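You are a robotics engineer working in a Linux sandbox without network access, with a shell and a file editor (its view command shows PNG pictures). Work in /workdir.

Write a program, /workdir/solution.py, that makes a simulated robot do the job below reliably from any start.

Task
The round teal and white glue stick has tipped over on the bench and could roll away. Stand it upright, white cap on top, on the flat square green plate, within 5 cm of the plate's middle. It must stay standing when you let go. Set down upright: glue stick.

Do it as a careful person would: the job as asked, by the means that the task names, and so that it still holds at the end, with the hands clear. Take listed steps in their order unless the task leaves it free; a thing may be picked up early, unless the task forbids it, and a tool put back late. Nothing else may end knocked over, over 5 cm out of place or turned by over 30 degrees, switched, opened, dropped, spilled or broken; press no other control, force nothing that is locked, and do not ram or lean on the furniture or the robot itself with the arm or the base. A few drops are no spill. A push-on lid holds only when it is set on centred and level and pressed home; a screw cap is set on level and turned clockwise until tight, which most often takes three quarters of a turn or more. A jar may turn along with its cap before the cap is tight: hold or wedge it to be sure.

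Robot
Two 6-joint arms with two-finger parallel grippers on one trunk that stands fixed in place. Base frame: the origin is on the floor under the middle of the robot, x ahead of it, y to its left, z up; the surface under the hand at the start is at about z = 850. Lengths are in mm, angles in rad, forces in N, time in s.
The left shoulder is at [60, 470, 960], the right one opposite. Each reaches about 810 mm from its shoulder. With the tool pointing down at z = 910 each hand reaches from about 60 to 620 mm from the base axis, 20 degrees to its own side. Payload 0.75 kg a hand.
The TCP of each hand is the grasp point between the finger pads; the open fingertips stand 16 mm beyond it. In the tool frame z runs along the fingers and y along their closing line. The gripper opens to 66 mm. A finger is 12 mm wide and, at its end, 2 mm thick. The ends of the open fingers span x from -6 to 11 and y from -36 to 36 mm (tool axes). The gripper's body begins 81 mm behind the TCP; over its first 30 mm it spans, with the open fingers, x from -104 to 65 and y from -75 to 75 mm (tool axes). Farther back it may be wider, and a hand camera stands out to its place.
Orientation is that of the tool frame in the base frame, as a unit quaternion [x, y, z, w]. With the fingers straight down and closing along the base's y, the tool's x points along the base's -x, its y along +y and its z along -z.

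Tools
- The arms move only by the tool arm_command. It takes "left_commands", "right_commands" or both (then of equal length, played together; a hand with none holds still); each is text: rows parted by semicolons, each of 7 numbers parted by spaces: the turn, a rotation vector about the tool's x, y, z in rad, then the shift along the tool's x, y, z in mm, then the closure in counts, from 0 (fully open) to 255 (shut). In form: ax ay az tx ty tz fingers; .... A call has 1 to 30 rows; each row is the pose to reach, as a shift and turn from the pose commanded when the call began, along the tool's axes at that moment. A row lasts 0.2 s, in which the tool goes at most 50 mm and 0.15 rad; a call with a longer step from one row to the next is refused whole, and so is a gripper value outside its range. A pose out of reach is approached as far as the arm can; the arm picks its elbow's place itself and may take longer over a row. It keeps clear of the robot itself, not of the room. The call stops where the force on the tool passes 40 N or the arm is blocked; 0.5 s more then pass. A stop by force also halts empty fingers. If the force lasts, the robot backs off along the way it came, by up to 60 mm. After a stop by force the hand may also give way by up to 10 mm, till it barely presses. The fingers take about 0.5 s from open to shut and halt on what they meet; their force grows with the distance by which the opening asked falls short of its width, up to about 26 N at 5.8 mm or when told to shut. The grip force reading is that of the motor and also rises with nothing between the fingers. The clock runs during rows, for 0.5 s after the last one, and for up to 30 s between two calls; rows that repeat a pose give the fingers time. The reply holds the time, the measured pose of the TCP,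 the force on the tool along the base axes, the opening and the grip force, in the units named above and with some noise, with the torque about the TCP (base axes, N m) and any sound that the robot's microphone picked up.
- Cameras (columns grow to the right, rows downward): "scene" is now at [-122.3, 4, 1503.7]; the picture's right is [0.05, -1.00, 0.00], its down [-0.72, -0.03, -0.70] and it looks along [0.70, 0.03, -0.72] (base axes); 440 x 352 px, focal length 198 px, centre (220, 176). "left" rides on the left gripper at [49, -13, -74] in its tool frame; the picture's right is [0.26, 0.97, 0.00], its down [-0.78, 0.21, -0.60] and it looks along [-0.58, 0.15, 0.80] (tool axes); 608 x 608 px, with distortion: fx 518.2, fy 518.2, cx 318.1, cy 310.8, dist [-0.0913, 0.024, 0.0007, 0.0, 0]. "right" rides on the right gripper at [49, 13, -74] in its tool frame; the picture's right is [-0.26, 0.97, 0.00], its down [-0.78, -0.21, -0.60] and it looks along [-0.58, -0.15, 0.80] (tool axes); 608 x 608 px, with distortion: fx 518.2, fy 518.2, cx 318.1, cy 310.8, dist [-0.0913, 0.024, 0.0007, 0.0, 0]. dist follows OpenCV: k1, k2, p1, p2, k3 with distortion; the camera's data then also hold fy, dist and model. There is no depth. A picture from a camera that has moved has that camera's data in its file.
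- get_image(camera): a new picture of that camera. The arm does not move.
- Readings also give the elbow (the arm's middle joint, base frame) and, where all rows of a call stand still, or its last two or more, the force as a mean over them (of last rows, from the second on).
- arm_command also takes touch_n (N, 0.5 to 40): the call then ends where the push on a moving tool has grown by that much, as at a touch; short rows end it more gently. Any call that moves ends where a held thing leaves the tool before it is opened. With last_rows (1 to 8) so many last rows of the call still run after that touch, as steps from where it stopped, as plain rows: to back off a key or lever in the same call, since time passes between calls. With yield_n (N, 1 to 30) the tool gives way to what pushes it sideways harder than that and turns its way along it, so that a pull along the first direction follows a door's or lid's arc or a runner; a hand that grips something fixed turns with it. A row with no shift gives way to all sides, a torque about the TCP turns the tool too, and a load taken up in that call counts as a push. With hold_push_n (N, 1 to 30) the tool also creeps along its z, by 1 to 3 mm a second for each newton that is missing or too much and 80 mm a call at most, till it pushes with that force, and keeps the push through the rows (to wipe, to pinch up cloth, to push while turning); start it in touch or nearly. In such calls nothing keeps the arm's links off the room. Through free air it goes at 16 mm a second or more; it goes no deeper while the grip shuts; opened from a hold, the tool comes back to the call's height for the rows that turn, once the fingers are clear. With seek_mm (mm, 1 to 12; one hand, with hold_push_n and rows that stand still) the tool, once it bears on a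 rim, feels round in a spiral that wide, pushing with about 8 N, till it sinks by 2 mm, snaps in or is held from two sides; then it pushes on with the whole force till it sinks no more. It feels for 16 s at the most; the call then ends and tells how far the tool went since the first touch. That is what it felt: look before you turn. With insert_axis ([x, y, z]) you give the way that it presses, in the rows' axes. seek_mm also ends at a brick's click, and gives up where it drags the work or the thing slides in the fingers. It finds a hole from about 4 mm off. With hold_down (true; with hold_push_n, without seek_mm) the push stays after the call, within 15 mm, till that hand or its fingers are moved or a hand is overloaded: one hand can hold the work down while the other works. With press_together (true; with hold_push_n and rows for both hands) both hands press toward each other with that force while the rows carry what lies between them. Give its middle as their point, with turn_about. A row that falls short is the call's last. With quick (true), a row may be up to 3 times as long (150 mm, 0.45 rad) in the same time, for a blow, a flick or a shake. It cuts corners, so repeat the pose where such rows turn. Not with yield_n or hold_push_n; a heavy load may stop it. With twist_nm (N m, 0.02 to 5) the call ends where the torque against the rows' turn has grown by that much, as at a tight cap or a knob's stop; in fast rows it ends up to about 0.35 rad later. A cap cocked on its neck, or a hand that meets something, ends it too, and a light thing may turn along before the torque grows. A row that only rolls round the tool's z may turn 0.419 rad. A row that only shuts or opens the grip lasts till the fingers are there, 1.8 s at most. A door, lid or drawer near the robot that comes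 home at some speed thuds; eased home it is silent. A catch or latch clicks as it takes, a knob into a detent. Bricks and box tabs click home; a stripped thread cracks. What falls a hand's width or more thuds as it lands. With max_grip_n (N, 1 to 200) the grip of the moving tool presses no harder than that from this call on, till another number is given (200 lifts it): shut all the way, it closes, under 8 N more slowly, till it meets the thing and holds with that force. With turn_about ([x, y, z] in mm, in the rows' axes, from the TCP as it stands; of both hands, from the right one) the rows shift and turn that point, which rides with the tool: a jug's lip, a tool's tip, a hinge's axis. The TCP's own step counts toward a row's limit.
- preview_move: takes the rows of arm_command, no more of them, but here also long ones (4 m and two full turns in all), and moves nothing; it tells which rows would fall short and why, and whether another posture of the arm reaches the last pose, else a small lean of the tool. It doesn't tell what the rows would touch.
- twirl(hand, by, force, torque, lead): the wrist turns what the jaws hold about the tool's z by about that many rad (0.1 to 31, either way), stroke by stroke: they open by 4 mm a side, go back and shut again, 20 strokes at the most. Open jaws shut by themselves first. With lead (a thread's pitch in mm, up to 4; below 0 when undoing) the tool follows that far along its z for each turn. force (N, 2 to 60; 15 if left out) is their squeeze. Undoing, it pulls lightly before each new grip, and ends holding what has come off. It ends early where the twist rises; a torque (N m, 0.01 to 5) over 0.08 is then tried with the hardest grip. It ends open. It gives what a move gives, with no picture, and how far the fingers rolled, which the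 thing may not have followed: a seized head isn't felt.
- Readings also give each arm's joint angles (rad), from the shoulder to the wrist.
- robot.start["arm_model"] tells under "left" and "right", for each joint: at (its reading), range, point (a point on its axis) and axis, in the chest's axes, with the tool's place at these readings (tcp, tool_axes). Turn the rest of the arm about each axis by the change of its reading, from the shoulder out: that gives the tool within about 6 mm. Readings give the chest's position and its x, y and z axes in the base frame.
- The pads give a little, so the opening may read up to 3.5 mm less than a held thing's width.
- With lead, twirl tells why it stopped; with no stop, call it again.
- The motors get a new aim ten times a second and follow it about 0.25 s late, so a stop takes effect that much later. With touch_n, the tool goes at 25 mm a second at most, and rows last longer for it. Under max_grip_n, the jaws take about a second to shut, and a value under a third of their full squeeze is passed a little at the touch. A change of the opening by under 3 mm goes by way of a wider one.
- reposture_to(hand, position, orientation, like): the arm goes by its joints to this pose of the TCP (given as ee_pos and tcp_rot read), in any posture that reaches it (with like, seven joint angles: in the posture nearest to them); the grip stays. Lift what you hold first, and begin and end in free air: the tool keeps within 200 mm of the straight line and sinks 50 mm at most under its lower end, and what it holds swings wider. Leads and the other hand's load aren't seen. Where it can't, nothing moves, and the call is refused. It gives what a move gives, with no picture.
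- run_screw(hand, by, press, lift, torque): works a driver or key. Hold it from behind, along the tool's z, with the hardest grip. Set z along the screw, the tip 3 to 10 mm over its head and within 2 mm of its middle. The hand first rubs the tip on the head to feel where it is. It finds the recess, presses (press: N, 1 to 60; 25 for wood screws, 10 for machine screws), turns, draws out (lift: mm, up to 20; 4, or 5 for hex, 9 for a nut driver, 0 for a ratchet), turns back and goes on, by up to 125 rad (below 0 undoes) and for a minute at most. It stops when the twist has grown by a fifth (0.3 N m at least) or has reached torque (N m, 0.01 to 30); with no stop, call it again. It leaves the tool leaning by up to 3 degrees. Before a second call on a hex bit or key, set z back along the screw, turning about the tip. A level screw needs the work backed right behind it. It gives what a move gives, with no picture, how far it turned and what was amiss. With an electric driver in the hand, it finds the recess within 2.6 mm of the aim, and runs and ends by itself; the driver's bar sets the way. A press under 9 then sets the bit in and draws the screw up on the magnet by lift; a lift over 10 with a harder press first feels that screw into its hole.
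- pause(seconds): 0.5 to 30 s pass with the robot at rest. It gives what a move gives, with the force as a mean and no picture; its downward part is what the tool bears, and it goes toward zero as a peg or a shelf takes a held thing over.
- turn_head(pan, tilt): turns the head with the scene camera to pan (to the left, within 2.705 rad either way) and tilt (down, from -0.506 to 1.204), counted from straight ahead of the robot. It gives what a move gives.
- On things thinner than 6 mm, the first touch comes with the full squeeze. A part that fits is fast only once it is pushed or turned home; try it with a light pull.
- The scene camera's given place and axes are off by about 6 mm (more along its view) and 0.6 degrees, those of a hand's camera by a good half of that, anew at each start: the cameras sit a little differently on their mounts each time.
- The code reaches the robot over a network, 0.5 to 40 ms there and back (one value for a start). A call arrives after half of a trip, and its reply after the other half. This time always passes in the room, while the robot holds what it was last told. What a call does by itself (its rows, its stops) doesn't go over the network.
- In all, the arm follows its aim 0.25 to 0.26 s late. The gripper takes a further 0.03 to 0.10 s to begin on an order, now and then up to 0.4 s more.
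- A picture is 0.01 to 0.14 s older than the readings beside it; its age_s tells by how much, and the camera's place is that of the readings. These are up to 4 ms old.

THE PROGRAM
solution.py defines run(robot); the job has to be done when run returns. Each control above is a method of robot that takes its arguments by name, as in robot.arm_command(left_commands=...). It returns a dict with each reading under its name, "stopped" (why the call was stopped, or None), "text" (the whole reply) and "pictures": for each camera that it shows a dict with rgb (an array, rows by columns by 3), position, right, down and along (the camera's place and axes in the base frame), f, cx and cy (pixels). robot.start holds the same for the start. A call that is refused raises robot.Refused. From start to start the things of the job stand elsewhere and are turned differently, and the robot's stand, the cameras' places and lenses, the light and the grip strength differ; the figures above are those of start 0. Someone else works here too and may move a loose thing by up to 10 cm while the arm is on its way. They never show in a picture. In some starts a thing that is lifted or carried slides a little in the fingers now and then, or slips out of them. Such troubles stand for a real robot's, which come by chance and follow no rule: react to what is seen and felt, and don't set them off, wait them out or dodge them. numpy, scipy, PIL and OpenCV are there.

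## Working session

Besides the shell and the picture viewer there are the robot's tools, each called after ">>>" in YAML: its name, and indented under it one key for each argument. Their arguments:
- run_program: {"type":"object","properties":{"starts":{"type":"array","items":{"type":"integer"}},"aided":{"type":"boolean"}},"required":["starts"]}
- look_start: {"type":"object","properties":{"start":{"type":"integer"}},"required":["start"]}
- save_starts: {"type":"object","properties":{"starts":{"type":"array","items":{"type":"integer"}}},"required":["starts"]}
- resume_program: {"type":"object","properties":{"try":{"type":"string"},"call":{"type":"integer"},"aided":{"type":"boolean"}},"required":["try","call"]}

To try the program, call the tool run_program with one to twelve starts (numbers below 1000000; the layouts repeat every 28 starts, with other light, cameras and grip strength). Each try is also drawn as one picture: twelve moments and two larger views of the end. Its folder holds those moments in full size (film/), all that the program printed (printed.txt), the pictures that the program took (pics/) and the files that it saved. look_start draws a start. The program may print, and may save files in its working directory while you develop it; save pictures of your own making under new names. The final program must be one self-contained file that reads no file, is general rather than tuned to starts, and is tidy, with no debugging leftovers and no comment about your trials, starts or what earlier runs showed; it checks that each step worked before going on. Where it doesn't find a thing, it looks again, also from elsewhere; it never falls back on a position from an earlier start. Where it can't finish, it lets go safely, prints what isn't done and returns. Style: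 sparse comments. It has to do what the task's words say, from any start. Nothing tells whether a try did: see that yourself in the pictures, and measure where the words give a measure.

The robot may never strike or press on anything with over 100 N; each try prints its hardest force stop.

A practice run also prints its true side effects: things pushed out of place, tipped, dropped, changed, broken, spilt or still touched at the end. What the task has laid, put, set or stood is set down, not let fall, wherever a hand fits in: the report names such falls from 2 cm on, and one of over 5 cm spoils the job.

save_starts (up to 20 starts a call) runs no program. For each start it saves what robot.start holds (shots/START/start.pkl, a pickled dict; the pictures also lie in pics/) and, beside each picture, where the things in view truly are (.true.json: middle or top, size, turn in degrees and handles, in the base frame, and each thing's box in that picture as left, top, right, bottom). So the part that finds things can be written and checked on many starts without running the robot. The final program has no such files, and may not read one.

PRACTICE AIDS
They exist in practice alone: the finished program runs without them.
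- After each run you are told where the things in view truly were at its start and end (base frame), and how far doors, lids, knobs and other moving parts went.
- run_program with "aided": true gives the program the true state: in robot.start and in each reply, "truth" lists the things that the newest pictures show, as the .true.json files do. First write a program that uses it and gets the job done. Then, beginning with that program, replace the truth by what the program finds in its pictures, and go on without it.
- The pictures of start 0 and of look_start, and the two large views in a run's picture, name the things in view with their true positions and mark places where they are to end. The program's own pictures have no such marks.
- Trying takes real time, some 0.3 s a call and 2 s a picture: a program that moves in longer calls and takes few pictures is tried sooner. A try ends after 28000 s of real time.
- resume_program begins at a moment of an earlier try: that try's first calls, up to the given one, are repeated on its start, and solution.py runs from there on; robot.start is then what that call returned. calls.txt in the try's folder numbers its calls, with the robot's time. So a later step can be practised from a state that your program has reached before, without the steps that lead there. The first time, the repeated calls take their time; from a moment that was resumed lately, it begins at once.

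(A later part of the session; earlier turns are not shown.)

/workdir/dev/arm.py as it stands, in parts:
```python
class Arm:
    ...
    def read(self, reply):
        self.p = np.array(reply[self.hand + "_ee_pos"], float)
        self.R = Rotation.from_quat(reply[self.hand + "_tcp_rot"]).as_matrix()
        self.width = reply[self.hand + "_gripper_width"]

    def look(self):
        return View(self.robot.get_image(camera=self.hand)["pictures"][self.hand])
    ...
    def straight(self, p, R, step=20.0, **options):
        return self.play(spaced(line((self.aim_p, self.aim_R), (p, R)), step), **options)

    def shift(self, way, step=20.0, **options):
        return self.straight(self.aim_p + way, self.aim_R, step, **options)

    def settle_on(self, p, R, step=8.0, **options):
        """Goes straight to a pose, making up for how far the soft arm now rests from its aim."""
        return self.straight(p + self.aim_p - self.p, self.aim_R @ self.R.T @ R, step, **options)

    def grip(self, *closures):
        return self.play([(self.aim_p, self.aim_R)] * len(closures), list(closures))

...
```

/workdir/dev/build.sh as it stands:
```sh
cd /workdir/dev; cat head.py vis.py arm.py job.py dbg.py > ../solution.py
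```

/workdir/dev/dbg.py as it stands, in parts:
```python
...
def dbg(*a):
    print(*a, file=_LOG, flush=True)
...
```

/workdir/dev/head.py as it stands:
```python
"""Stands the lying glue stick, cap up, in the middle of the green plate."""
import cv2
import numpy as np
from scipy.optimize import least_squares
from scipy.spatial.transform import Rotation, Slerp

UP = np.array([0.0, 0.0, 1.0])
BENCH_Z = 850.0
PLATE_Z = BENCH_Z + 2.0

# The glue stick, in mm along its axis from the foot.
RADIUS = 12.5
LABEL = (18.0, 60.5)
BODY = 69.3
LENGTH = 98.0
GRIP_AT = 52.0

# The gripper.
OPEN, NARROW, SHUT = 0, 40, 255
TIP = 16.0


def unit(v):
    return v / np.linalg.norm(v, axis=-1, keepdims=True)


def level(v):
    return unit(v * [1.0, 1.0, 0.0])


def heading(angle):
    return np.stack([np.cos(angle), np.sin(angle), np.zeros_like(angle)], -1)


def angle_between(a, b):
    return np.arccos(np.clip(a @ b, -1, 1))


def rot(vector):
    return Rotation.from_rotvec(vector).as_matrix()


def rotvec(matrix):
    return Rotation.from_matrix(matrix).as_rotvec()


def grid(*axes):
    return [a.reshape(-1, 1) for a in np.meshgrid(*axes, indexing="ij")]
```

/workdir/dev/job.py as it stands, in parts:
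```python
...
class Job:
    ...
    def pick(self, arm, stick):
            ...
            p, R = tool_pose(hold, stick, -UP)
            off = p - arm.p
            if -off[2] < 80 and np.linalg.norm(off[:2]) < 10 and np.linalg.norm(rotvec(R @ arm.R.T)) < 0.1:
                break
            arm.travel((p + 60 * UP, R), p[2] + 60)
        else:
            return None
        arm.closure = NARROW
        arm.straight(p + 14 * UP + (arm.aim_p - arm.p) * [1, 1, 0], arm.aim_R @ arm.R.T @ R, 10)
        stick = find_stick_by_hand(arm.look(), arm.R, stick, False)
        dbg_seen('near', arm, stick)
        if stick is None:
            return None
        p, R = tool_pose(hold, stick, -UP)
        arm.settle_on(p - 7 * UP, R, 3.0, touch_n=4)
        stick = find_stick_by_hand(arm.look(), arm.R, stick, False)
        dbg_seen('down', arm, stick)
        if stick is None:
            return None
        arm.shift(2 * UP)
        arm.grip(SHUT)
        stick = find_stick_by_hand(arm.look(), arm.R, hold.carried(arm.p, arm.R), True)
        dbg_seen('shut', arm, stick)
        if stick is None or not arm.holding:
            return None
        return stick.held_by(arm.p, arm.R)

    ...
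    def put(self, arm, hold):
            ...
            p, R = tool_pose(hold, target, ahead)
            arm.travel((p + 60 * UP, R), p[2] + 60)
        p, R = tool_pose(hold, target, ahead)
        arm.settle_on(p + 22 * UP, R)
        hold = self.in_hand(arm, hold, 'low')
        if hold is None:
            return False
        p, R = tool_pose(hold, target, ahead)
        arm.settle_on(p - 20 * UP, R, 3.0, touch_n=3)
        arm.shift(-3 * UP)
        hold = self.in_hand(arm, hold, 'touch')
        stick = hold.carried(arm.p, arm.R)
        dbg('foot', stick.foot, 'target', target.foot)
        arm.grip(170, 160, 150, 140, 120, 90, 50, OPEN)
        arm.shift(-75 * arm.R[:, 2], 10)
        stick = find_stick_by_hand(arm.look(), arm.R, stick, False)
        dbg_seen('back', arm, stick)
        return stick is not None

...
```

>>> run_program:
  starts: [1,2]
  aided: true

```text
start 1: the program ran to its end; ended at 43 s after 31 calls; force stops 0; side effects: none; picture: runs/005_start1/film.png
truly, at the start (base frame, mm): glue stick middle [424.0, 320.0, 863.0], turned 33.0 degrees; smooth build plate middle [371.0, -92.0, 851.0], turned 93.0 degrees; glue stick cap middle [404.0, 351.0, 863.0], turned 33.0 degrees; funnel middle [277.0, 238.0, 912.0], turned -89.0 degrees; resin bracket middle [545.0, 390.0, 870.0], turned -114.0 degrees; cured resin cover middle [530.0, 220.0, 858.0], turned -101.0 degrees; steel drip tray middle [585.0, 480.0, 860.0], turned -90.0 degrees; resin knob middle [625.0, 480.0, 871.0], turned -78.0 degrees; resin gear middle [545.0, 570.0, 867.0], turned -90.0 degrees; sanding block middle [670.0, 200.0, 865.0], turned -90.0 degrees; scrap tub middle [650.0, -180.0, 880.0], turned -90.0 degrees; printed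 rook middle [795.0, 170.0, 963.0], turned -90.0 degrees; clean build platform middle [795.0, 420.0, 895.0], turned -90.0 degrees; sponge middle [670.0, -20.0, 866.0]; top drawer unit drawer middle [387.0, 280.0, 650.0], slid to 0.0 (shut 0.0, open 375.0)
truly, at the end (base frame, mm): glue stick middle [370.0, -94.0, 898.0], turned -52.0 degrees; smooth build plate middle [371.0, -92.0, 851.0], turned 93.0 degrees; funnel middle [277.0, 238.0, 912.0], turned -89.0 degrees; resin bracket middle [545.0, 390.0, 870.0], turned -114.0 degrees; resin gear middle [545.0, 570.0, 867.0], turned -90.0 degrees; steel drip tray middle [585.0, 480.0, 860.0], turned -90.0 degrees; microfibre cloth middle [602.0, -432.0, 853.0], its own corners [[482.0, -309.0, 853.0], [477.0, -543.0, 854.0], [714.0, -550.0, 853.0], [719.0, -316.0, 853.0]], 100% lying open; resin knob middle [625.0, 480.0, 871.0], turned -78.0 degrees; worn build platform middle [570.0, -680.0, 895.0], turned -90.0 degrees; cured resin cover middle [530.0, 220.0, 858.0], turned -101.0 degrees; glue stick cap middle [370.0, -94.0, 935.0], turned -52.0 degrees
truly, parts that move: top drawer unit drawer slides from 0 (shut) to 375 (open) mm: 0 at the start, 0 to 0 on the way, 0 at the end

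start 2: the program ran to its end; ended at 45 s after 31 calls; force stops 0; side effects: none; picture: runs/005_start2/film.png
truly, at the start (base frame, mm): glue stick middle [474.0, 220.0, 863.0], turned 33.0 degrees; smooth build plate middle [411.0, -223.0, 851.0], turned 90.0 degrees; funnel middle [327.0, 138.0, 912.0], turned -89.0 degrees; glue stick cap middle [454.0, 251.0, 863.0], turned 33.0 degrees; cured resin cover middle [580.0, 120.0, 858.0], turned -101.0 degrees; resin bracket middle [595.0, 290.0, 870.0], turned -114.0 degrees
truly, at the end (base frame, mm): glue stick middle [400.0, -206.0, 898.0], turned -65.0 degrees; smooth build plate middle [411.0, -223.0, 851.0], turned 90.0 degrees; glue stick cap middle [400.0, -206.0, 935.0], turned -65.0 degrees; resin gear middle [595.0, 470.0, 867.0], turned -90.0 degrees; funnel middle [327.0, 138.0, 912.0], turned -89.0 degrees; steel drip tray middle [635.0, 380.0, 860.0], turned -90.0 degrees; resin bracket middle [595.0, 290.0, 870.0], turned -114.0 degrees; microfibre cloth middle [652.0, -532.0, 853.0], its own corners [[532.0, -409.0, 853.0], [527.0, -643.0, 854.0], [764.0, -650.0, 853.0], [769.0, -416.0, 853.0]], 100% lying open; resin knob middle [675.0, 380.0, 871.0], turned -78.0 degrees
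truly, parts that move: top drawer unit drawer slides from 0 (shut) to 375 (open) mm: 0 at the start, 0 to 0 on the way, 0 at the end; second drawer unit drawer slides from 0 (shut) to 375 (open) mm: 0 at the start, 0 to 0 on the way, 0 at the end
```

```bash
cd /workdir; cut -c1-215 runs/005_start2/log.txt
```

```text
   t 3.2 l [ 332.4  470.2 1096.1] err [ 2.3  0.4 -4. ] [-0.7  1.1  0. ] F [11.7 -0.1  7.8] w 66.4 q [-0.01 -0.27  1.74  0.01  1.69 -0.01]  []
   t 5.5 r [ 334.  -470.2 1095.8] err [ 3.9  0.  -4.3] [0.5 1.1 0.2] F [13.4  0.   7.7] w 65.9 q [-0.01 -0.26  1.73  0.01  1.7  -0.01]  []
survey [ 415.2 -227.2  852. ] (array([480.4, 215.6, 862.5]), array([-0.5,  0.9,  0. ]), np.float64(0.9020615433851878))
   t 10.8 l [ 470.5  232.9 1029.5] err [-2.3  4.2  2.5] [-0.2  0.1 -0.3] F [-11.8   6.4  -2.4] w 66.4 q [0.42 0.16 1.54 0.29 1.11 2.42]  []
SEEN hover [471.7 221.9 862.1] [-0.54  0.84 -0.02] y 0.1 z 183.7 s -21.4 lean 24.2 sc 0.96 true [[474.0, 220.0, 863.0], [454.0, 251.0, 863.0], 90]
   t 12.6 l [469.3 229.5 936.1] err [1.7 1.1 9.6] [-0.7 -0.3 -0.2] F [1.1 0.3 6.2] w 66.4 q [0.43 0.22 1.78 0.36 0.78 2.35]  []
SEEN hover [472.7 223.4 861.3] [-0.54  0.84 -0.01] y 0.1 z 83.5 s 15.9 lean 26.3 sc 0.97 true [[474.0, 220.0, 863.0], [454.0, 251.0, 863.0], 90]
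   t 14.6 l [468.  228.6 888.2] err [ 1.2 -0.2  8.4] [-0.7 -0.3  0. ] F [ 3.2 -0.6  5.5] w 56.0 q [0.44 0.3  1.83 0.38 0.66 2.32]  []
SEEN near [473.  224.1 862.1] [-0.54  0.84 -0.  ] y -1.7 z 28.8 s 40.7 lean 25.1 sc 0.95 true [[474.0, 220.0, 863.0], [454.0, 251.0, 863.0], 90]
   t 17.4 l [468.6 227.3 866.1] err [ 0.9 -3.4 14.9] [-1.3 -0.3  0.3] F [-4.4  3.2  0.3] w 56.0 q [0.44 0.34 1.85 0.42 0.6  2.28] stopped in row 10 (left hand): the force on the tool changed by as much as  []
SEEN down [473.5 224.3 862.2] [-0.54  0.84 -0.  ] y -2.6 z 4.3 s 49.8 lean 25.4 sc 0.81 true [[474.0, 220.0, 863.0], [454.0, 251.0, 863.0], 90]
   t 18.5 l [468.4 227.4 866.2] err [-0.2  0.1 -1.9] [0.2 0.  0. ] F [-4.   1.8 -2.7] w 56.2 q [0.44 0.34 1.85 0.42 0.6  2.28]  []
   t 20.0 l [468.2 227.1 866.2] err [-0.4 -0.2 -1.9] [ 0.2  0.  -0.1] F [ 5.2 -1.1  0. ] w 23.3 q [0.44 0.34 1.85 0.42 0.6  2.28]  []
SEEN shut [472.  223.  862.4] [-0.55  0.84 -0.  ] y -1.0 z 4.2 s 50.2 lean 25.5 sc 0.65 true [[473.0, 219.0, 862.0], [453.0, 250.0, 863.0], 90]
   t 21.7 l [466.9 228.3 904.2] err [ -1.7   1.  -13.9] [0.9 1.1 0. ] F [ 0.5  0.  -8.7] w 23.3 q [0.44 0.28 1.8  0.35 0.73 2.37]  []
SEEN lift [470.7 224.3 899.7] [-0.55  0.84  0.02] y -1.1 z 4.8 s 49.9 lean 25.5 sc 0.71 true [[472.0, 220.0, 900.0], [451.0, 250.0, 901.0], 89]
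   t 28.0 l [ 402.4 -200.5  966.9] err [-0.1  1.2  2.9] [ 0.1 -0.6  0. ] F [ 0.8 -3.5  4.7] w 23.3 q [ 1.15  0.95  0.74 -0.58  0.4   0.63]  []
SEEN over [ 404.1 -204.1  960.1] [-0.01 -0.01  1.  ] y -0.8 z 4.3 s 51.5 lean 25.3 sc 0.82 true [[400.0, -206.0, 954.0], [400.0, -207.0, 990.0], 1]
plate [ 415.2 -227.2  852. ] [ 415.  -227.9  852. ]
   t 30.0 l [ 401.5 -203.5  928.1] err [-1.2 -0.1  3.7] [ 0.5 -0.7 -0.4] F [ 0.2 -3.8  4.6] w 23.3 q [ 1.16  1.    0.77 -0.68  0.33  0.74]  []
SEEN low [ 403.  -206.8  921.8] [-0. -0.  1.] y -0.8 z 4.0 s 51.1 lean 25.4 sc 0.80 true [[399.0, -209.0, 915.0], [399.0, -209.0, 952.0], 1]
   t 31.6 l [ 401.4 -201.9  920.7] err [-2.5  0.5 39.6] [ 1.5 -0.6 -0.6] F [-3.3 14.6 -1.7] w 23.3 q [ 1.15  1.    0.78 -0.68  0.33  0.74] stopped in row 3 (left hand): the force on the tool changed by as much as w 
   t 32.3 l [ 401.4 -201.4  921.1] err [0.  0.5 3.4] [0.4 0.2 0.2] F [-6.  18.6  0.7] w 23.3 q [ 1.16  1.    0.78 -0.67  0.34  0.73]  []
SEEN touch [ 402.9 -204.5  914.3] [ 0.01 -0.02  1.  ] y -0.7 z 3.9 s 51.5 lean 25.3 sc 0.83 true [[399.0, -207.0, 908.0], [399.0, -207.0, 945.0], 1]
foot [ 402.6 -203.4  867.8] target [ 404.3 -205.8  852. ]
   t 36.1 l [ 401.7 -200.8  919.9] err [0.3 1.1 2.2] [0.6 0.2 0.1] F [ 1.8 -6.3  0.2] w 66.0 q [ 1.15  1.    0.78 -0.67  0.34  0.72]  []
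   t 38.2 l [ 362.7 -150.4  939.1] err [  1.8  -1.8 -12.4] [1.5 0.5 0.3] F [  7.2 -18.8  -7.6] w 66.0 q [ 1.19  0.71  1.25 -1.17  0.26  1.25]  []
SEEN back [ 406.  -203.4  904.7] [0.01 0.   1.  ] y 1.9 z 77.2 s 45.0 lean 27.5 sc 0.94 true [[400.0, -206.0, 898.0], [400.0, -206.0, 935.0], 0]
   t 43.9 l [ 334.   470.  1098.1] err [ 3.9  0.2 -2. ] [-1.5  0.2  0. ] F [12.1 -0.4  4.7] w 66.0 q [-0.02 -0.27  1.74  0.03  1.68 -0.02]  []
end [ 415.3 -227.2  852. ] (array([ 402.9, -208.2,  852. ]), array([0., 0., 1.]), np.float64(0.7993059551318485))
```

>>> run_program:
  starts: [3,4,5,6,7,8,9,10]
  aided: true

```text
start 3: the program ran to its end; ended at 43 s after 31 calls; force stops 0; side effects: none; picture: runs/006_start3/film.png
truly, at the start (base frame, mm): glue stick middle [524.0, 320.0, 863.0], turned 33.0 degrees; smooth build plate middle [486.0, -91.0, 851.0], turned -76.0 degrees; funnel middle [377.0, 238.0, 912.0], turned -89.0 degrees; glue stick cap middle [504.0, 351.0, 863.0], turned 33.0 degrees; cured resin cover middle [630.0, 220.0, 858.0], turned -101.0 degrees
truly, at the end (base frame, mm): glue stick middle [476.0, -87.0, 898.0], turned -46.0 degrees; smooth build plate middle [486.0, -91.0, 851.0], turned -76.0 degrees; funnel middle [377.0, 238.0, 912.0], turned -89.0 degrees; resin bracket middle [645.0, 390.0, 870.0], turned -114.0 degrees; resin gear middle [645.0, 570.0, 867.0], turned -90.0 degrees; steel drip tray middle [685.0, 480.0, 860.0], turned -90.0 degrees; glue stick cap middle [476.0, -87.0, 935.0], turned -46.0 degrees; microfibre cloth middle [702.0, -432.0, 853.0], its own corners [[582.0, -309.0, 853.0], [577.0, -543.0, 854.0], [814.0, -550.0, 853.0], [819.0, -316.0, 853.0]], 100% lying open
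truly, parts that move: top drawer unit drawer slides from 0 (shut) to 375 (open) mm: 0 at the start, 0 to 0 on the way, 0 at the end; second drawer unit drawer slides from 0 (shut) to 375 (open) mm: 0 at the start, 0 to 0 on the way, 0 at the end

start 4: the program ran to its end; ended at 44 s after 31 calls; force stops 0; side effects: none; picture: runs/006_start4/film.png
truly, at the start (base frame, mm): glue stick middle [474.0, 270.0, 863.0], turned 33.0 degrees; smooth build plate middle [442.0, -91.0, 851.0], turned 94.0 degrees; funnel middle [327.0, 188.0, 912.0], turned -89.0 degrees; glue stick cap middle [454.0, 301.0, 863.0], turned 33.0 degrees; cured resin cover middle [580.0, 170.0, 858.0], turned -101.0 degrees; resin bracket middle [595.0, 340.0, 870.0], turned -114.0 degrees
truly, at the end (base frame, mm): glue stick middle [439.0, -94.0, 898.0], turned -47.0 degrees; smooth build plate middle [442.0, -91.0, 851.0], turned 94.0 degrees; funnel middle [327.0, 188.0, 912.0], turned -89.0 degrees; resin gear middle [595.0, 520.0, 867.0], turned -90.0 degrees; resin bracket middle [595.0, 340.0, 870.0], turned -114.0 degrees; steel drip tray middle [635.0, 430.0, 860.0], turned -90.0 degrees; microfibre cloth middle [652.0, -482.0, 853.0], its own corners [[532.0, -359.0, 853.0], [527.0, -593.0, 854.0], [764.0, -600.0, 853.0], [769.0, -366.0, 853.0]], 100% lying open; glue stick cap middle [439.0, -94.0, 935.0], turned -47.0 degrees; resin knob middle [675.0, 430.0, 871.0], turned -78.0 degrees; worn build platform middle [620.0, -730.0, 895.0], turned -90.0 degrees
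truly, parts that move: top drawer unit drawer slides from 0 (shut) to 375 (open) mm: 0 at the start, 0 to 0 on the way, 0 at the end; second drawer unit drawer slides from 0 (shut) to 375 (open) mm: 0 at the start, 0 to 0 on the way, 0 at the end

start 5: the program ran to its end; ended at 44 s after 31 calls; force stops 0; side effects: none; picture: runs/006_start5/film.png
truly, at the start (base frame, mm): glue stick middle [424.0, 220.0, 863.0], turned 33.0 degrees; smooth build plate middle [391.0, -240.0, 851.0], turned -2.0 degrees; funnel middle [277.0, 138.0, 912.0], turned -89.0 degrees; glue stick cap middle [404.0, 251.0, 863.0], turned 33.0 degrees; cured resin cover middle [530.0, 120.0, 858.0], turned -101.0 degrees; resin bracket middle [545.0, 290.0, 870.0], turned -114.0 degrees
truly, at the end (base frame, mm): glue stick middle [385.0, -212.0, 898.0], turned -63.0 degrees; smooth build plate middle [391.0, -240.0, 851.0], turned -2.0 degrees; glue stick cap middle [385.0, -212.0, 935.0], turned -63.0 degrees; resin gear middle [545.0, 470.0, 867.0], turned -90.0 degrees; steel drip tray middle [585.0, 380.0, 860.0], turned -90.0 degrees; resin bracket middle [545.0, 290.0, 870.0], turned -114.0 degrees; microfibre cloth middle [602.0, -532.0, 853.0], its own corners [[482.0, -409.0, 853.0], [477.0, -643.0, 854.0], [714.0, -650.0, 853.0], [719.0, -416.0, 853.0]], 100% lying open; resin knob middle [625.0, 380.0, 871.0], turned -78.0 degrees; funnel middle [277.0, 138.0, 912.0], turned -89.0 degrees; blow gun middle [670.0, 655.0, 863.0], turned -90.0 degrees; scrap tub middle [650.0, -280.0, 880.0], turned -90.0 degrees; worn build platform middle [570.0, -780.0, 895.0], turned -90.0 degrees
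truly, parts that move: top drawer unit drawer slides from 0 (shut) to 375 (open) mm: 0 at the start, 0 to 0 on the way, 0 at the end

start 6: the program ran to its end; ended at 49 s after 31 calls; force stops 0; side effects: none; picture: runs/006_start6/film.png
truly, at the start (base frame, mm): glue stick middle [445.0, 250.0, 863.0], turned -154.0 degrees; smooth build plate middle [363.0, -157.0, 851.0], turned 178.0 degrees; funnel middle [327.0, 188.0, 912.0], turned -89.0 degrees; glue stick cap middle [430.0, 283.0, 863.0], turned -154.0 degrees; cured resin cover middle [580.0, 170.0, 858.0], turned -101.0 degrees
truly, at the end (base frame, mm): glue stick middle [373.0, -154.0, 898.0], turned 113.0 degrees; smooth build plate middle [363.0, -157.0, 851.0], turned 178.0 degrees; funnel middle [327.0, 188.0, 912.0], turned -89.0 degrees; resin gear middle [595.0, 520.0, 867.0], turned -90.0 degrees; glue stick cap middle [373.0, -154.0, 935.0], turned 113.0 degrees; resin bracket middle [595.0, 340.0, 870.0], turned -114.0 degrees; steel drip tray middle [635.0, 430.0, 860.0], turned -90.0 degrees; microfibre cloth middle [652.0, -482.0, 853.0], its own corners [[532.0, -359.0, 853.0], [527.0, -593.0, 854.0], [764.0, -600.0, 853.0], [769.0, -366.0, 853.0]], 100% lying open; resin knob middle [675.0, 430.0, 871.0], turned -78.0 degrees; worn build platform middle [620.0, -730.0, 895.0], turned -90.0 degrees
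truly, parts that move: top drawer unit drawer slides from 0 (shut) to 375 (open) mm: 0 at the start, 0 to 0 on the way, 0 at the end; second drawer unit drawer slides from 0 (shut) to 375 (open) mm: 0 at the start, 0 to 0 on the way, 0 at the end

start 7: the program ran to its end; ended at 87 s after 59 calls; force stops 0; side effects: none; picture: runs/006_start7/film.png
truly, at the start (base frame, mm): glue stick middle [474.0, 270.0, 863.0], turned 33.0 degrees; smooth build plate middle [391.0, -130.0, 851.0], turned 2.0 degrees; funnel middle [327.0, 188.0, 912.0], turned -89.0 degrees; resin gear middle [595.0, 520.0, 867.0], turned -90.0 degrees
truly, at the end (base frame, mm): glue stick middle [384.0, -127.0, 898.0], turned 151.0 degrees; smooth build plate middle [391.0, -130.0, 851.0], turned 2.0 degrees; funnel middle [327.0, 188.0, 912.0], turned -89.0 degrees; resin gear middle [595.0, 520.0, 867.0], turned -90.0 degrees; resin bracket middle [595.0, 340.0, 870.0], turned -114.0 degrees; glue stick cap middle [384.0, -127.0, 935.0], turned 151.0 degrees; steel drip tray middle [635.0, 430.0, 860.0], turned -90.0 degrees; microfibre cloth middle [652.0, -482.0, 853.0], its own corners [[532.0, -359.0, 853.0], [527.0, -593.0, 854.0], [764.0, -600.0, 853.0], [769.0, -366.0, 853.0]], 100% lying open; resin knob middle [675.0, 430.0, 871.0], turned -78.0 degrees; worn build platform middle [620.0, -730.0, 895.0], turned -90.0 degrees
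truly, parts that move: top drawer unit drawer slides from 0 (shut) to 375 (open) mm: 0 at the start, 0 to 0 on the way, 0 at the end; second drawer unit drawer slides from 0 (shut) to 375 (open) mm: 0 at the start, 0 to 0 on the way, 0 at the end

start 8: the program ran to its end; ended at 42 s after 31 calls; force stops 0; side effects: none; picture: runs/006_start8/film.png
truly, at the start (base frame, mm): glue stick middle [474.0, 270.0, 863.0], turned 33.0 degrees; smooth build plate middle [439.0, -184.0, 851.0], turned 5.0 degrees; funnel middle [327.0, 188.0, 912.0], turned -89.0 degrees; resin gear middle [595.0, 520.0, 867.0], turned -90.0 degrees; blow gun trigger middle [701.0, 684.0, 862.0], turned to -0.0 degrees (shut 0.0, open 12.0); blow gun middle [720.0, 705.0, 863.0], turned -90.0 degrees
truly, at the end (base frame, mm): glue stick middle [442.0, -171.0, 898.0], turned -49.0 degrees; smooth build plate middle [439.0, -184.0, 851.0], turned 5.0 degrees; funnel middle [327.0, 188.0, 912.0], turned -89.0 degrees; resin gear middle [595.0, 520.0, 867.0], turned -90.0 degrees; glue stick cap middle [442.0, -171.0, 935.0], turned -49.0 degrees; resin bracket middle [595.0, 340.0, 870.0], turned -114.0 degrees; steel drip tray middle [635.0, 430.0, 860.0], turned -90.0 degrees; microfibre cloth middle [652.0, -482.0, 853.0], its own corners [[532.0, -359.0, 853.0], [527.0, -593.0, 854.0], [764.0, -600.0, 853.0], [769.0, -366.0, 853.0]], 100% lying open; resin knob middle [675.0, 430.0, 871.0], turned -78.0 degrees; worn build platform middle [620.0, -730.0, 895.0], turned -90.0 degrees
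truly, parts that move: blow gun trigger turns from 0 (shut) to 12 (open) degrees: -0 at the start, -0 to -0 on the way, -0 at the end; top drawer unit drawer slides from 0 (shut) to 375 (open) mm: 0 at the start, 0 to 0 on the way, 0 at the end; second drawer unit drawer slides from 0 (shut) to 375 (open) mm: 0 at the start, 0 to 0 on the way, 0 at the end

start 9: the program ran to its end; ended at 43 s after 33 calls; force stops 0; side effects: none; picture: runs/006_start9/film.png
truly, at the start (base frame, mm): glue stick middle [474.0, 270.0, 863.0], turned 33.0 degrees; smooth build plate middle [462.0, -92.0, 851.0], turned 95.0 degrees; funnel middle [327.0, 188.0, 912.0], turned -89.0 degrees; glue stick cap middle [454.0, 301.0, 863.0], turned 33.0 degrees; cured resin cover middle [580.0, 170.0, 858.0], turned -101.0 degrees; resin bracket middle [595.0, 340.0, 870.0], turned -114.0 degrees
truly, at the end (base frame, mm): glue stick middle [441.0, -105.0, 898.0], turned -46.0 degrees; smooth build plate middle [462.0, -92.0, 851.0], turned 95.0 degrees; funnel middle [327.0, 188.0, 912.0], turned -89.0 degrees; resin gear middle [595.0, 520.0, 867.0], turned -90.0 degrees; resin bracket middle [595.0, 340.0, 870.0], turned -114.0 degrees; steel drip tray middle [635.0, 430.0, 860.0], turned -90.0 degrees; microfibre cloth middle [652.0, -482.0, 853.0], its own corners [[532.0, -359.0, 853.0], [527.0, -593.0, 854.0], [764.0, -600.0, 853.0], [769.0, -366.0, 853.0]], 100% lying open; glue stick cap middle [441.0, -105.0, 935.0], turned -46.0 degrees; resin knob middle [675.0, 430.0, 871.0], turned -78.0 degrees; worn build platform middle [620.0, -730.0, 895.0], turned -90.0 degrees
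truly, parts that move: top drawer unit drawer slides from 0 (shut) to 375 (open) mm: 0 at the start, 0 to 0 on the way, 0 at the end; second drawer unit drawer slides from 0 (shut) to 375 (open) mm: 0 at the start, 0 to 0 on the way, 0 at the end

start 10: the program ran to its end; ended at 43 s after 31 calls; force stops 0; side effects: none; picture: runs/006_start10/film.png
truly, at the start (base frame, mm): glue stick middle [474.0, 220.0, 863.0], turned 33.0 degrees; smooth build plate middle [448.0, -139.0, 851.0], turned 2.0 degrees; funnel middle [327.0, 138.0, 912.0], turned -89.0 degrees; glue stick cap middle [454.0, 251.0, 863.0], turned 33.0 degrees; cured resin cover middle [580.0, 120.0, 858.0], turned -101.0 degrees; resin bracket middle [595.0, 290.0, 870.0], turned -114.0 degrees
truly, at the end (base frame, mm): glue stick middle [460.0, -151.0, 898.0], turned -48.0 degrees; smooth build plate middle [448.0, -139.0, 851.0], turned 2.0 degrees; resin gear middle [595.0, 470.0, 867.0], turned -90.0 degrees; glue stick cap middle [460.0, -151.0, 935.0], turned -48.0 degrees; funnel middle [327.0, 138.0, 912.0], turned -89.0 degrees; steel drip tray middle [635.0, 380.0, 860.0], turned -90.0 degrees; resin bracket middle [595.0, 290.0, 870.0], turned -114.0 degrees; microfibre cloth middle [652.0, -532.0, 853.0], its own corners [[532.0, -409.0, 853.0], [527.0, -643.0, 854.0], [764.0, -650.0, 853.0], [769.0, -416.0, 853.0]], 100% lying open; resin knob middle [675.0, 380.0, 871.0], turned -78.0 degrees
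truly, parts that move: top drawer unit drawer slides from 0 (shut) to 375 (open) mm: 0 at the start, 0 to 0 on the way, 0 at the end; second drawer unit drawer slides from 0 (shut) to 375 (open) mm: 0 at the start, 0 to 0 on the way, 0 at the end
```

```bash
cd /workdir; for s in 3 4 5 6 8 9 10; do echo "== $s"; grep -E "SEEN (down|over|touch)|^foot" runs/006_start$s/log.txt | sed 's/true//; s/\.0\b//g' | cut -c1-150; done; echo == 7; grep -vE "^   t" runs/006_start7/log.txt | sed 's/\.0\b//g'| cut -c1-150 | head -14; grep -E "left the|thud" runs/006_start7/log.txt | cut -c1-260
```

```text
== 3
SEEN down [521.2 318.2 861.2] [-0.51  0.86  0.03] y -0.8 z 3.5 s 53.8 lean 24.7 sc 0.74  [[524, 320, 863], [504, 351, 863], 90]
SEEN over [487.1 -75.6 963.4] [ 0.   -0.01  1.  ] y 1.8 z 1.3 s 56.6 lean 24.4 sc 0.78  [[475, -85, 961], [476, -84, 998], 2]
SEEN touch [488.8 -78.7 903.1] [-0.02 -0.01  1.  ] y 1.6 z 1.3 s 56.7 lean 25.9 sc 0.83  [[476, -87, 899], [476, -87, 935], 1]
foot [489.8 -78.2 856.6] target [491.  -77.6 852. ]
== 4
SEEN down [479.9 274.  856.5] [-0.52  0.85  0.02] y -1.6 z 9.6 s 49.5 lean 24.7 sc 0.78  [[474, 270, 863], [454, 301, 863], 90]
SEEN over [454.5 -96.  961. ] [0. 0. 1.] y -6.2 z 12.2 s 52.7 lean 24.4 sc 0.81  [[443, -95, 966], [445, -93, 1002], 3]
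SEEN touch [452.1 -94.5 895.6] [-0.01 -0.02  1.  ] y -5.8 z 12.2 s 52.3 lean 24.5 sc 0.76  [[440, -94, 899], [441, -93, 935], 2]
foot [452.4 -93.7 849.1] target [454.  -94.4 852. ]
== 5
SEEN down [425.4 220.2 865. ] [-0.51  0.86 -0.01] y 4 z 3.4 s 51.2 lean 24.9 sc 0.65  [[424, 220, 863], [404, 251, 863], 90]
SEEN over [ 374.3 -218.7  960.3] [ 0.01 -0.01  1.  ] y -2.6 z 2.6 s 54.3 lean 24.4 sc 0.81  [[390, -212, 959], [393, -212, 996], 5]
SEEN touch [ 370.7 -218.6  910.8] [ 0.   -0.02  1.  ] y -2.3 z 2.2 s 53.9 lean 24.6 sc 0.78  [[388, -212, 910], [390, -212, 947], 4]
foot [ 370.4 -217.6  864.3] target [ 373.3 -220.3  852. ]
== 6
SEEN down [447.  249.5 861.4] [-0.43  0.9   0.  ] y -1.4 z 17.3 s 44.6 lean 24.8 sc 0.83  [[445, 250, 863], [430, 283, 863], 90]
SEEN over [ 379.8 -151.3  960.5] [ 0.   -0.01  1.  ] y -0.1 z 15 s 48.8 lean 23.9 sc 0.86  [[377, -153, 962], [377, -153, 998], 1]
SEEN touch [ 376.4 -152.6  897.5] [-0.    0.01  1.  ] y 0.3 z 15.3 s 48.3 lean 23.7 sc 0.86  [[373, -154, 899], [373, -153, 935], 0]
foot [ 376.6 -153.2  851. ] target [ 377.  -151.5  852. ]
== 8
SEEN down [473.3 269.3 859.7] [-0.52  0.86  0.01] y -1.1 z 10.7 s 50.5 lean 24.3 sc 0.80  [[474, 270, 863], [454, 301, 863], 90]
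SEEN over [ 455.4 -176.3  964.1] [-0.01  0.01  1.  ] y -0.1 z 19.6 s 50.6 lean 24.8 sc 0.87  [[454, -176, 964], [454, -174, 1001], 2]
SEEN touch [ 444.9 -171.3  915.7] [ 0.   -0.01  1.  ] y -0.2 z 19.7 s 50 lean 24.8 sc 0.87  [[443, -170, 915], [444, -170, 952], 2]
foot [ 444.8 -170.8  869.2] target [ 445.2 -172.9  852. ]
== 9
SEEN down [479.3 275.1 857.4] [-0.58  0.81 -0.03] y -0.7 z 14.1 s 45.5 lean 25 sc 0.78  [[474, 270, 863], [454, 301, 863], 90]
SEEN over [460.6 -93.5 959.8] [ 0.01 -0.01  1.  ] y -0.6 z 12.7 s 48.7 lean 24.6 sc 0.82  [[444, -102, 966], [442, -103, 1002], 2]
SEEN touch [456.3 -95.2 911.2] [ 0.01 -0.01  1.  ] y -1.1 z 12.3 s 48.9 lean 24.6 sc 0.82  [[438, -105, 917], [437, -106, 953], 2]
foot [455.9 -94.5 864.7] target [459.5 -94.8 852. ]
== 10
SEEN down [481.1 222.5 870.9] [-0.57  0.82 -0.01] y -3.5 z -2.6 s 53.6 lean 25.2 sc 0.86  [[474, 220, 863], [454, 251, 863], 90]
SEEN over [ 463.7 -139.8  965.6] [-0.    0.01  1.  ] y -2.8 z -3.7 s 55.3 lean 25.1 sc 0.85  [[462, -152, 975], [461, -152, 1011], 2]
SEEN touch [ 460.8 -138.6  904.6] [ 0.01 -0.03  1.  ] y -2.6 z -3.7 s 55.3 lean 25 sc 0.82  [[459, -152, 913], [458, -153, 950], 2]
foot [ 460.2 -137.3  858.1] target [ 462.  -140.1  852. ]
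== 7
survey [ 393.1 -125.   852. ] (array([475.7, 283.9, 862.5]), array([-0.5,  0.9,  0. ]), np.float64(0.9070140968163808))
SEEN hover [472.2 275.6 858.2] [-0.54  0.84  0.05] y 6.3 z 183 s -1.1 lean 26.5 sc 0.96 true [[474, 270, 863], [454, 301, 863], 90]
SEEN hover [475.1 271.8 859.5] [-0.53  0.85  0.06] y 4 z 72.5 s 33.3 lean 24.7 sc 0.95 true [[474, 270, 863], [454, 301, 863], 90]
SEEN near [476.3 268.9 860.5] [-0.53  0.85  0.04] y 1.1 z 21.4 s 49.5 lean 24.3 sc 0.82 true [[474, 270, 863], [454, 301, 863], 90]
SEEN down [476.5 267.9 860.8] [-0.52  0.85  0.04] y 0.5 z 1.1 s 55 lean 24.9 sc 0.73 true [[474, 270, 863], [454, 301, 863], 90]
SEEN shut [478.8 269.6 860.7] [-0.52  0.85  0.05] y -3.4 z 1.1 s 55.4 lean 24.9 sc 0.71 true [[476, 272, 863], [456, 302, 863], 90]
SEEN lift [476.4 270.3 899.6] [-0.52  0.85  0.06] y -3.5 z 1 s 55.6 lean 24.8 sc 0.75 true [[473, 271, 902], [454, 302, 902], 89]
SEEN over [ 396.6 -123.7  961.8] [-0.01  0.    1.  ] y -3.4 z 0.3 s 57 lean 24.9 sc 0.75 true [[390, -126, 966], [391, -125, 1002], 2]
plate [ 393.1 -125.   852. ] [ 393.1 -126.2  852. ]
SEEN low [ 393.8 -125.4  920.2] [-0.01 -0.    1.  ] y -3.3 z 0.1 s 56.7 lean 24.9 sc 0.76 true [[387, -126, 922], [388, -126, 959], 2]
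SEEN touch [ 391.8 -123.4  911.9] [ 0.01 -0.03  1.  ] y -3.4 z 0.3 s 56.6 lean 25 sc 0.78 true [[385, -125, 915], [386, -125, 951], 2]
foot [ 391.4 -122.1  865.4] target [ 393.1 -125.   852. ]
SEEN back None [[351, -90, 865], [327, -63, 865], 90]
survey [ 393.1 -124.9  852. ] (array([357.7, -86.7, 862.5]), array([-0.7,  0.7,  0. ]), np.float64(0.7992805052399635))
```

```bash
cd /workdir/dev; python3 - <<'E'
a=open('arm.py').read()
a=a.replace('''        self.width = reply[self.hand + "_gripper_width"]
''','''        self.width = reply[self.hand + "_gripper_width"]
        self.push = reply[self.hand + "_contact_force"][2]
''')
a=a.replace('''    def grip(self''','''    def touch_down(self, lowest):
        """Sinks in small steps till the tool stalls on something, then eases off. False if it got down to lowest.

        The joints' friction swamps a light touch in the force reading, so the stall is what counts.
        """
        step, states = 2.5, [(self.p[2], self.push)]
        while self.p[2] > lowest:
            if self.shift(-step * UP):
                return False
            states.append((self.p[2], self.push))
            for back in range(2, min(len(states), 6)):
                height, push = states[-1 - back]
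                lost = back * step - (height - self.p[2])
                if height - self.p[2] < 0.35 * back * step and (self.push - push > 6 or lost > 9):
                    dbg('TOUCH', back, round(lost, 1), ' '.join('%.1f/%.1f' % (z - self.p[2], f) for z, f in states))
                    self.shift(lost * UP)
                    return True
        return False

    def grip(self''')
open('arm.py','w').write(a)
j=open('job.py').read()
j=j.replace("arm.straight(p + 14 * UP + (arm.aim_p - arm.p) * [1, 1, 0], arm.aim_R @ arm.R.T @ R, 10)","arm.straight(p + 10 * UP + (arm.aim_p - arm.p) * [1, 1, 0], arm.aim_R @ arm.R.T @ R, 10)")
j=j.replace("arm.settle_on(p - 7 * UP, R, 3.0, touch_n=4)","arm.touch_down(p[2] - 15)")
j=j.replace('''        arm.settle_on(p - 20 * UP, R, 3.0, touch_n=3)
        arm.shift(-3 * UP)
''','''        arm.touch_down(p[2] - 25)
''')
j=j.replace("        arm.shift(2 * UP)\n","        arm.shift(1 * UP)\n")
open('job.py','w').write(j)
E
sh build.sh
```

```text
(no output)
```

>>> run_program:
  starts: [5,7,11,12,15]
  aided: true

```text
start 5: the program ran to its end; ended at 58 s after 51 calls; force stops 0; side effects: none; picture: runs/007_start5/film.png
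truly, at the start (base frame, mm): glue stick middle [424.0, 220.0, 863.0], turned 33.0 degrees; smooth build plate middle [391.0, -240.0, 851.0], turned -2.0 degrees; funnel middle [277.0, 138.0, 912.0], turned -89.0 degrees; glue stick cap middle [404.0, 251.0, 863.0], turned 33.0 degrees; cured resin cover middle [530.0, 120.0, 858.0], turned -101.0 degrees; resin bracket middle [545.0, 290.0, 870.0], turned -114.0 degrees
truly, at the end (base frame, mm): glue stick middle [394.0, -221.0, 898.0], turned -61.0 degrees; smooth build plate middle [391.0, -240.0, 851.0], turned -2.0 degrees; glue stick cap middle [394.0, -222.0, 935.0], turned -71.0 degrees; resin gear middle [545.0, 470.0, 867.0], turned -90.0 degrees; steel drip tray middle [585.0, 380.0, 860.0], turned -90.0 degrees; resin bracket middle [545.0, 290.0, 870.0], turned -114.0 degrees; microfibre cloth middle [602.0, -532.0, 853.0], its own corners [[482.0, -409.0, 853.0], [477.0, -643.0, 854.0], [714.0, -650.0, 853.0], [719.0, -416.0, 853.0]], 100% lying open; resin knob middle [625.0, 380.0, 871.0], turned -78.0 degrees; funnel middle [277.0, 138.0, 912.0], turned -89.0 degrees; blow gun middle [670.0, 655.0, 863.0], turned -90.0 degrees; scrap tub middle [650.0, -280.0, 880.0], turned -90.0 degrees; worn build platform middle [570.0, -780.0, 895.0], turned -90.0 degrees
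truly, parts that move: top drawer unit drawer slides from 0 (shut) to 375 (open) mm: 0 at the start, 0 to 0 on the way, 0 at the end

start 7: the program ran to its end; ended at 54 s after 50 calls; force stops 0; side effects: none; picture: runs/007_start7/film.png
truly, at the start (base frame, mm): glue stick middle [474.0, 270.0, 863.0], turned 33.0 degrees; smooth build plate middle [391.0, -130.0, 851.0], turned 2.0 degrees; funnel middle [327.0, 188.0, 912.0], turned -89.0 degrees; resin gear middle [595.0, 520.0, 867.0], turned -90.0 degrees
truly, at the end (base frame, mm): glue stick middle [384.0, -126.0, 898.0], turned -51.0 degrees; smooth build plate middle [391.0, -130.0, 851.0], turned 2.0 degrees; funnel middle [327.0, 188.0, 912.0], turned -89.0 degrees; resin gear middle [595.0, 520.0, 867.0], turned -90.0 degrees; resin bracket middle [595.0, 340.0, 870.0], turned -114.0 degrees; glue stick cap middle [384.0, -126.0, 935.0], turned -51.0 degrees; steel drip tray middle [635.0, 430.0, 860.0], turned -90.0 degrees; microfibre cloth middle [652.0, -482.0, 853.0], its own corners [[532.0, -359.0, 853.0], [527.0, -593.0, 854.0], [764.0, -600.0, 853.0], [769.0, -366.0, 853.0]], 100% lying open; resin knob middle [675.0, 430.0, 871.0], turned -78.0 degrees; worn build platform middle [620.0, -730.0, 895.0], turned -90.0 degrees
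truly, parts that move: top drawer unit drawer slides from 0 (shut) to 375 (open) mm: 0 at the start, 0 to 0 on the way, 0 at the end; second drawer unit drawer slides from 0 (shut) to 375 (open) mm: 0 at the start, 0 to 0 on the way, 0 at the end

start 11: the program ran to its end; ended at 56 s after 53 calls; force stops 0; side effects: none; picture: runs/007_start11/film.png
truly, at the start (base frame, mm): glue stick middle [424.0, 320.0, 863.0], turned 33.0 degrees; smooth build plate middle [374.0, -133.0, 851.0], turned -178.0 degrees; funnel middle [277.0, 238.0, 912.0], turned -89.0 degrees; glue stick cap middle [404.0, 351.0, 863.0], turned 33.0 degrees; cured resin cover middle [530.0, 220.0, 858.0], turned -101.0 degrees; resin bracket middle [545.0, 390.0, 870.0], turned -114.0 degrees; sanding block middle [670.0, 200.0, 865.0], turned -90.0 degrees; steel drip tray middle [585.0, 480.0, 860.0], turned -90.0 degrees; resin knob middle [625.0, 480.0, 871.0], turned -78.0 degrees; top drawer unit drawer middle [387.0, 280.0, 650.0], slid to 0.0 (shut 0.0, open 375.0); resin gear middle [545.0, 570.0, 867.0], turned -90.0 degrees; scrap tub middle [650.0, -180.0, 880.0], turned -90.0 degrees
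truly, at the end (base frame, mm): glue stick middle [370.0, -138.0, 898.0], turned -56.0 degrees; smooth build plate middle [374.0, -133.0, 851.0], turned -178.0 degrees; funnel middle [277.0, 238.0, 912.0], turned -89.0 degrees; resin bracket middle [545.0, 390.0, 870.0], turned -114.0 degrees; resin gear middle [545.0, 570.0, 867.0], turned -90.0 degrees; steel drip tray middle [585.0, 480.0, 860.0], turned -90.0 degrees; microfibre cloth middle [602.0, -432.0, 853.0], its own corners [[482.0, -309.0, 853.0], [477.0, -543.0, 854.0], [714.0, -550.0, 853.0], [719.0, -316.0, 853.0]], 100% lying open; resin knob middle [625.0, 480.0, 871.0], turned -78.0 degrees; glue stick cap middle [370.0, -138.0, 935.0], turned -56.0 degrees; worn build platform middle [570.0, -680.0, 895.0], turned -90.0 degrees; cured resin cover middle [530.0, 220.0, 858.0], turned -101.0 degrees
truly, parts that move: top drawer unit drawer slides from 0 (shut) to 375 (open) mm: 0 at the start, 0 to 0 on the way, 0 at the end

start 12: the program ran to its end; ended at 58 s after 49 calls; force stops 0; side effects: none; picture: runs/007_start12/film.png
truly, at the start (base frame, mm): glue stick middle [424.0, 270.0, 863.0], turned 33.0 degrees; smooth build plate middle [350.0, -153.0, 851.0], turned -1.0 degrees; funnel middle [277.0, 188.0, 912.0], turned -89.0 degrees; glue stick cap middle [404.0, 301.0, 863.0], turned 33.0 degrees; cured resin cover middle [530.0, 170.0, 858.0], turned -101.0 degrees; resin bracket middle [545.0, 340.0, 870.0], turned -114.0 degrees
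truly, at the end (base frame, mm): glue stick middle [348.0, -170.0, 898.0], turned -61.0 degrees; smooth build plate middle [350.0, -153.0, 851.0], turned -1.0 degrees; resin gear middle [545.0, 520.0, 867.0], turned -90.0 degrees; glue stick cap middle [348.0, -170.0, 935.0], turned -61.0 degrees; resin bracket middle [545.0, 340.0, 870.0], turned -114.0 degrees; steel drip tray middle [585.0, 430.0, 860.0], turned -90.0 degrees; funnel middle [277.0, 188.0, 912.0], turned -89.0 degrees; microfibre cloth middle [602.0, -482.0, 853.0], its own corners [[482.0, -359.0, 853.0], [477.0, -593.0, 854.0], [714.0, -600.0, 853.0], [719.0, -366.0, 853.0]], 100% lying open; resin knob middle [625.0, 430.0, 871.0], turned -78.0 degrees; worn build platform middle [570.0, -730.0, 895.0], turned -90.0 degrees; cured resin cover middle [530.0, 170.0, 858.0], turned -101.0 degrees; blow gun middle [670.0, 705.0, 863.0], turned -90.0 degrees
truly, parts that move: blow gun trigger turns from 0 (shut) to 12 (open) degrees: -0 at the start, -0 to -0 on the way, -0 at the end; top drawer unit drawer slides from 0 (shut) to 375 (open) mm: 0 at the start, 0 to 0 on the way, 0 at the end

start 15: the program ran to its end; ended at 56 s after 50 calls; force stops 0; side effects: none; picture: runs/007_start15/film.png
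truly, at the start (base frame, mm): glue stick middle [424.0, 270.0, 863.0], turned 33.0 degrees; smooth build plate middle [332.0, -128.0, 851.0], turned 95.0 degrees; funnel middle [277.0, 188.0, 912.0], turned -89.0 degrees; glue stick cap middle [404.0, 301.0, 863.0], turned 33.0 degrees; cured resin cover middle [530.0, 170.0, 858.0], turned -101.0 degrees; resin bracket middle [545.0, 340.0, 870.0], turned -114.0 degrees; sanding block middle [670.0, 150.0, 865.0], turned -90.0 degrees; steel drip tray middle [585.0, 430.0, 860.0], turned -90.0 degrees
truly, at the end (base frame, mm): glue stick middle [356.0, -123.0, 898.0], turned -55.0 degrees; smooth build plate middle [332.0, -128.0, 851.0], turned 95.0 degrees; resin gear middle [545.0, 520.0, 867.0], turned -90.0 degrees; resin bracket middle [545.0, 340.0, 870.0], turned -114.0 degrees; funnel middle [277.0, 188.0, 912.0], turned -89.0 degrees; steel drip tray middle [585.0, 430.0, 860.0], turned -90.0 degrees; microfibre cloth middle [602.0, -482.0, 853.0], its own corners [[482.0, -359.0, 853.0], [477.0, -593.0, 854.0], [714.0, -600.0, 853.0], [719.0, -366.0, 853.0]], 100% lying open; resin knob middle [625.0, 430.0, 871.0], turned -78.0 degrees; glue stick cap middle [356.0, -123.0, 935.0], turned -55.0 degrees; worn build platform middle [570.0, -730.0, 895.0], turned -90.0 degrees; cured resin cover middle [530.0, 170.0, 858.0], turned -101.0 degrees; blow gun middle [670.0, 705.0, 863.0], turned -90.0 degrees; blow gun trigger middle [652.0, 683.0, 862.0], turned to -0.0 degrees (shut 0.0, open 12.0)
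truly, parts that move: blow gun trigger turns from 0 (shut) to 12 (open) degrees: -0 at the start, -0 to -0 on the way, -0 at the end; top drawer unit drawer slides from 0 (shut) to 375 (open) mm: 0 at the start, 0 to 0 on the way, 0 at the end
```

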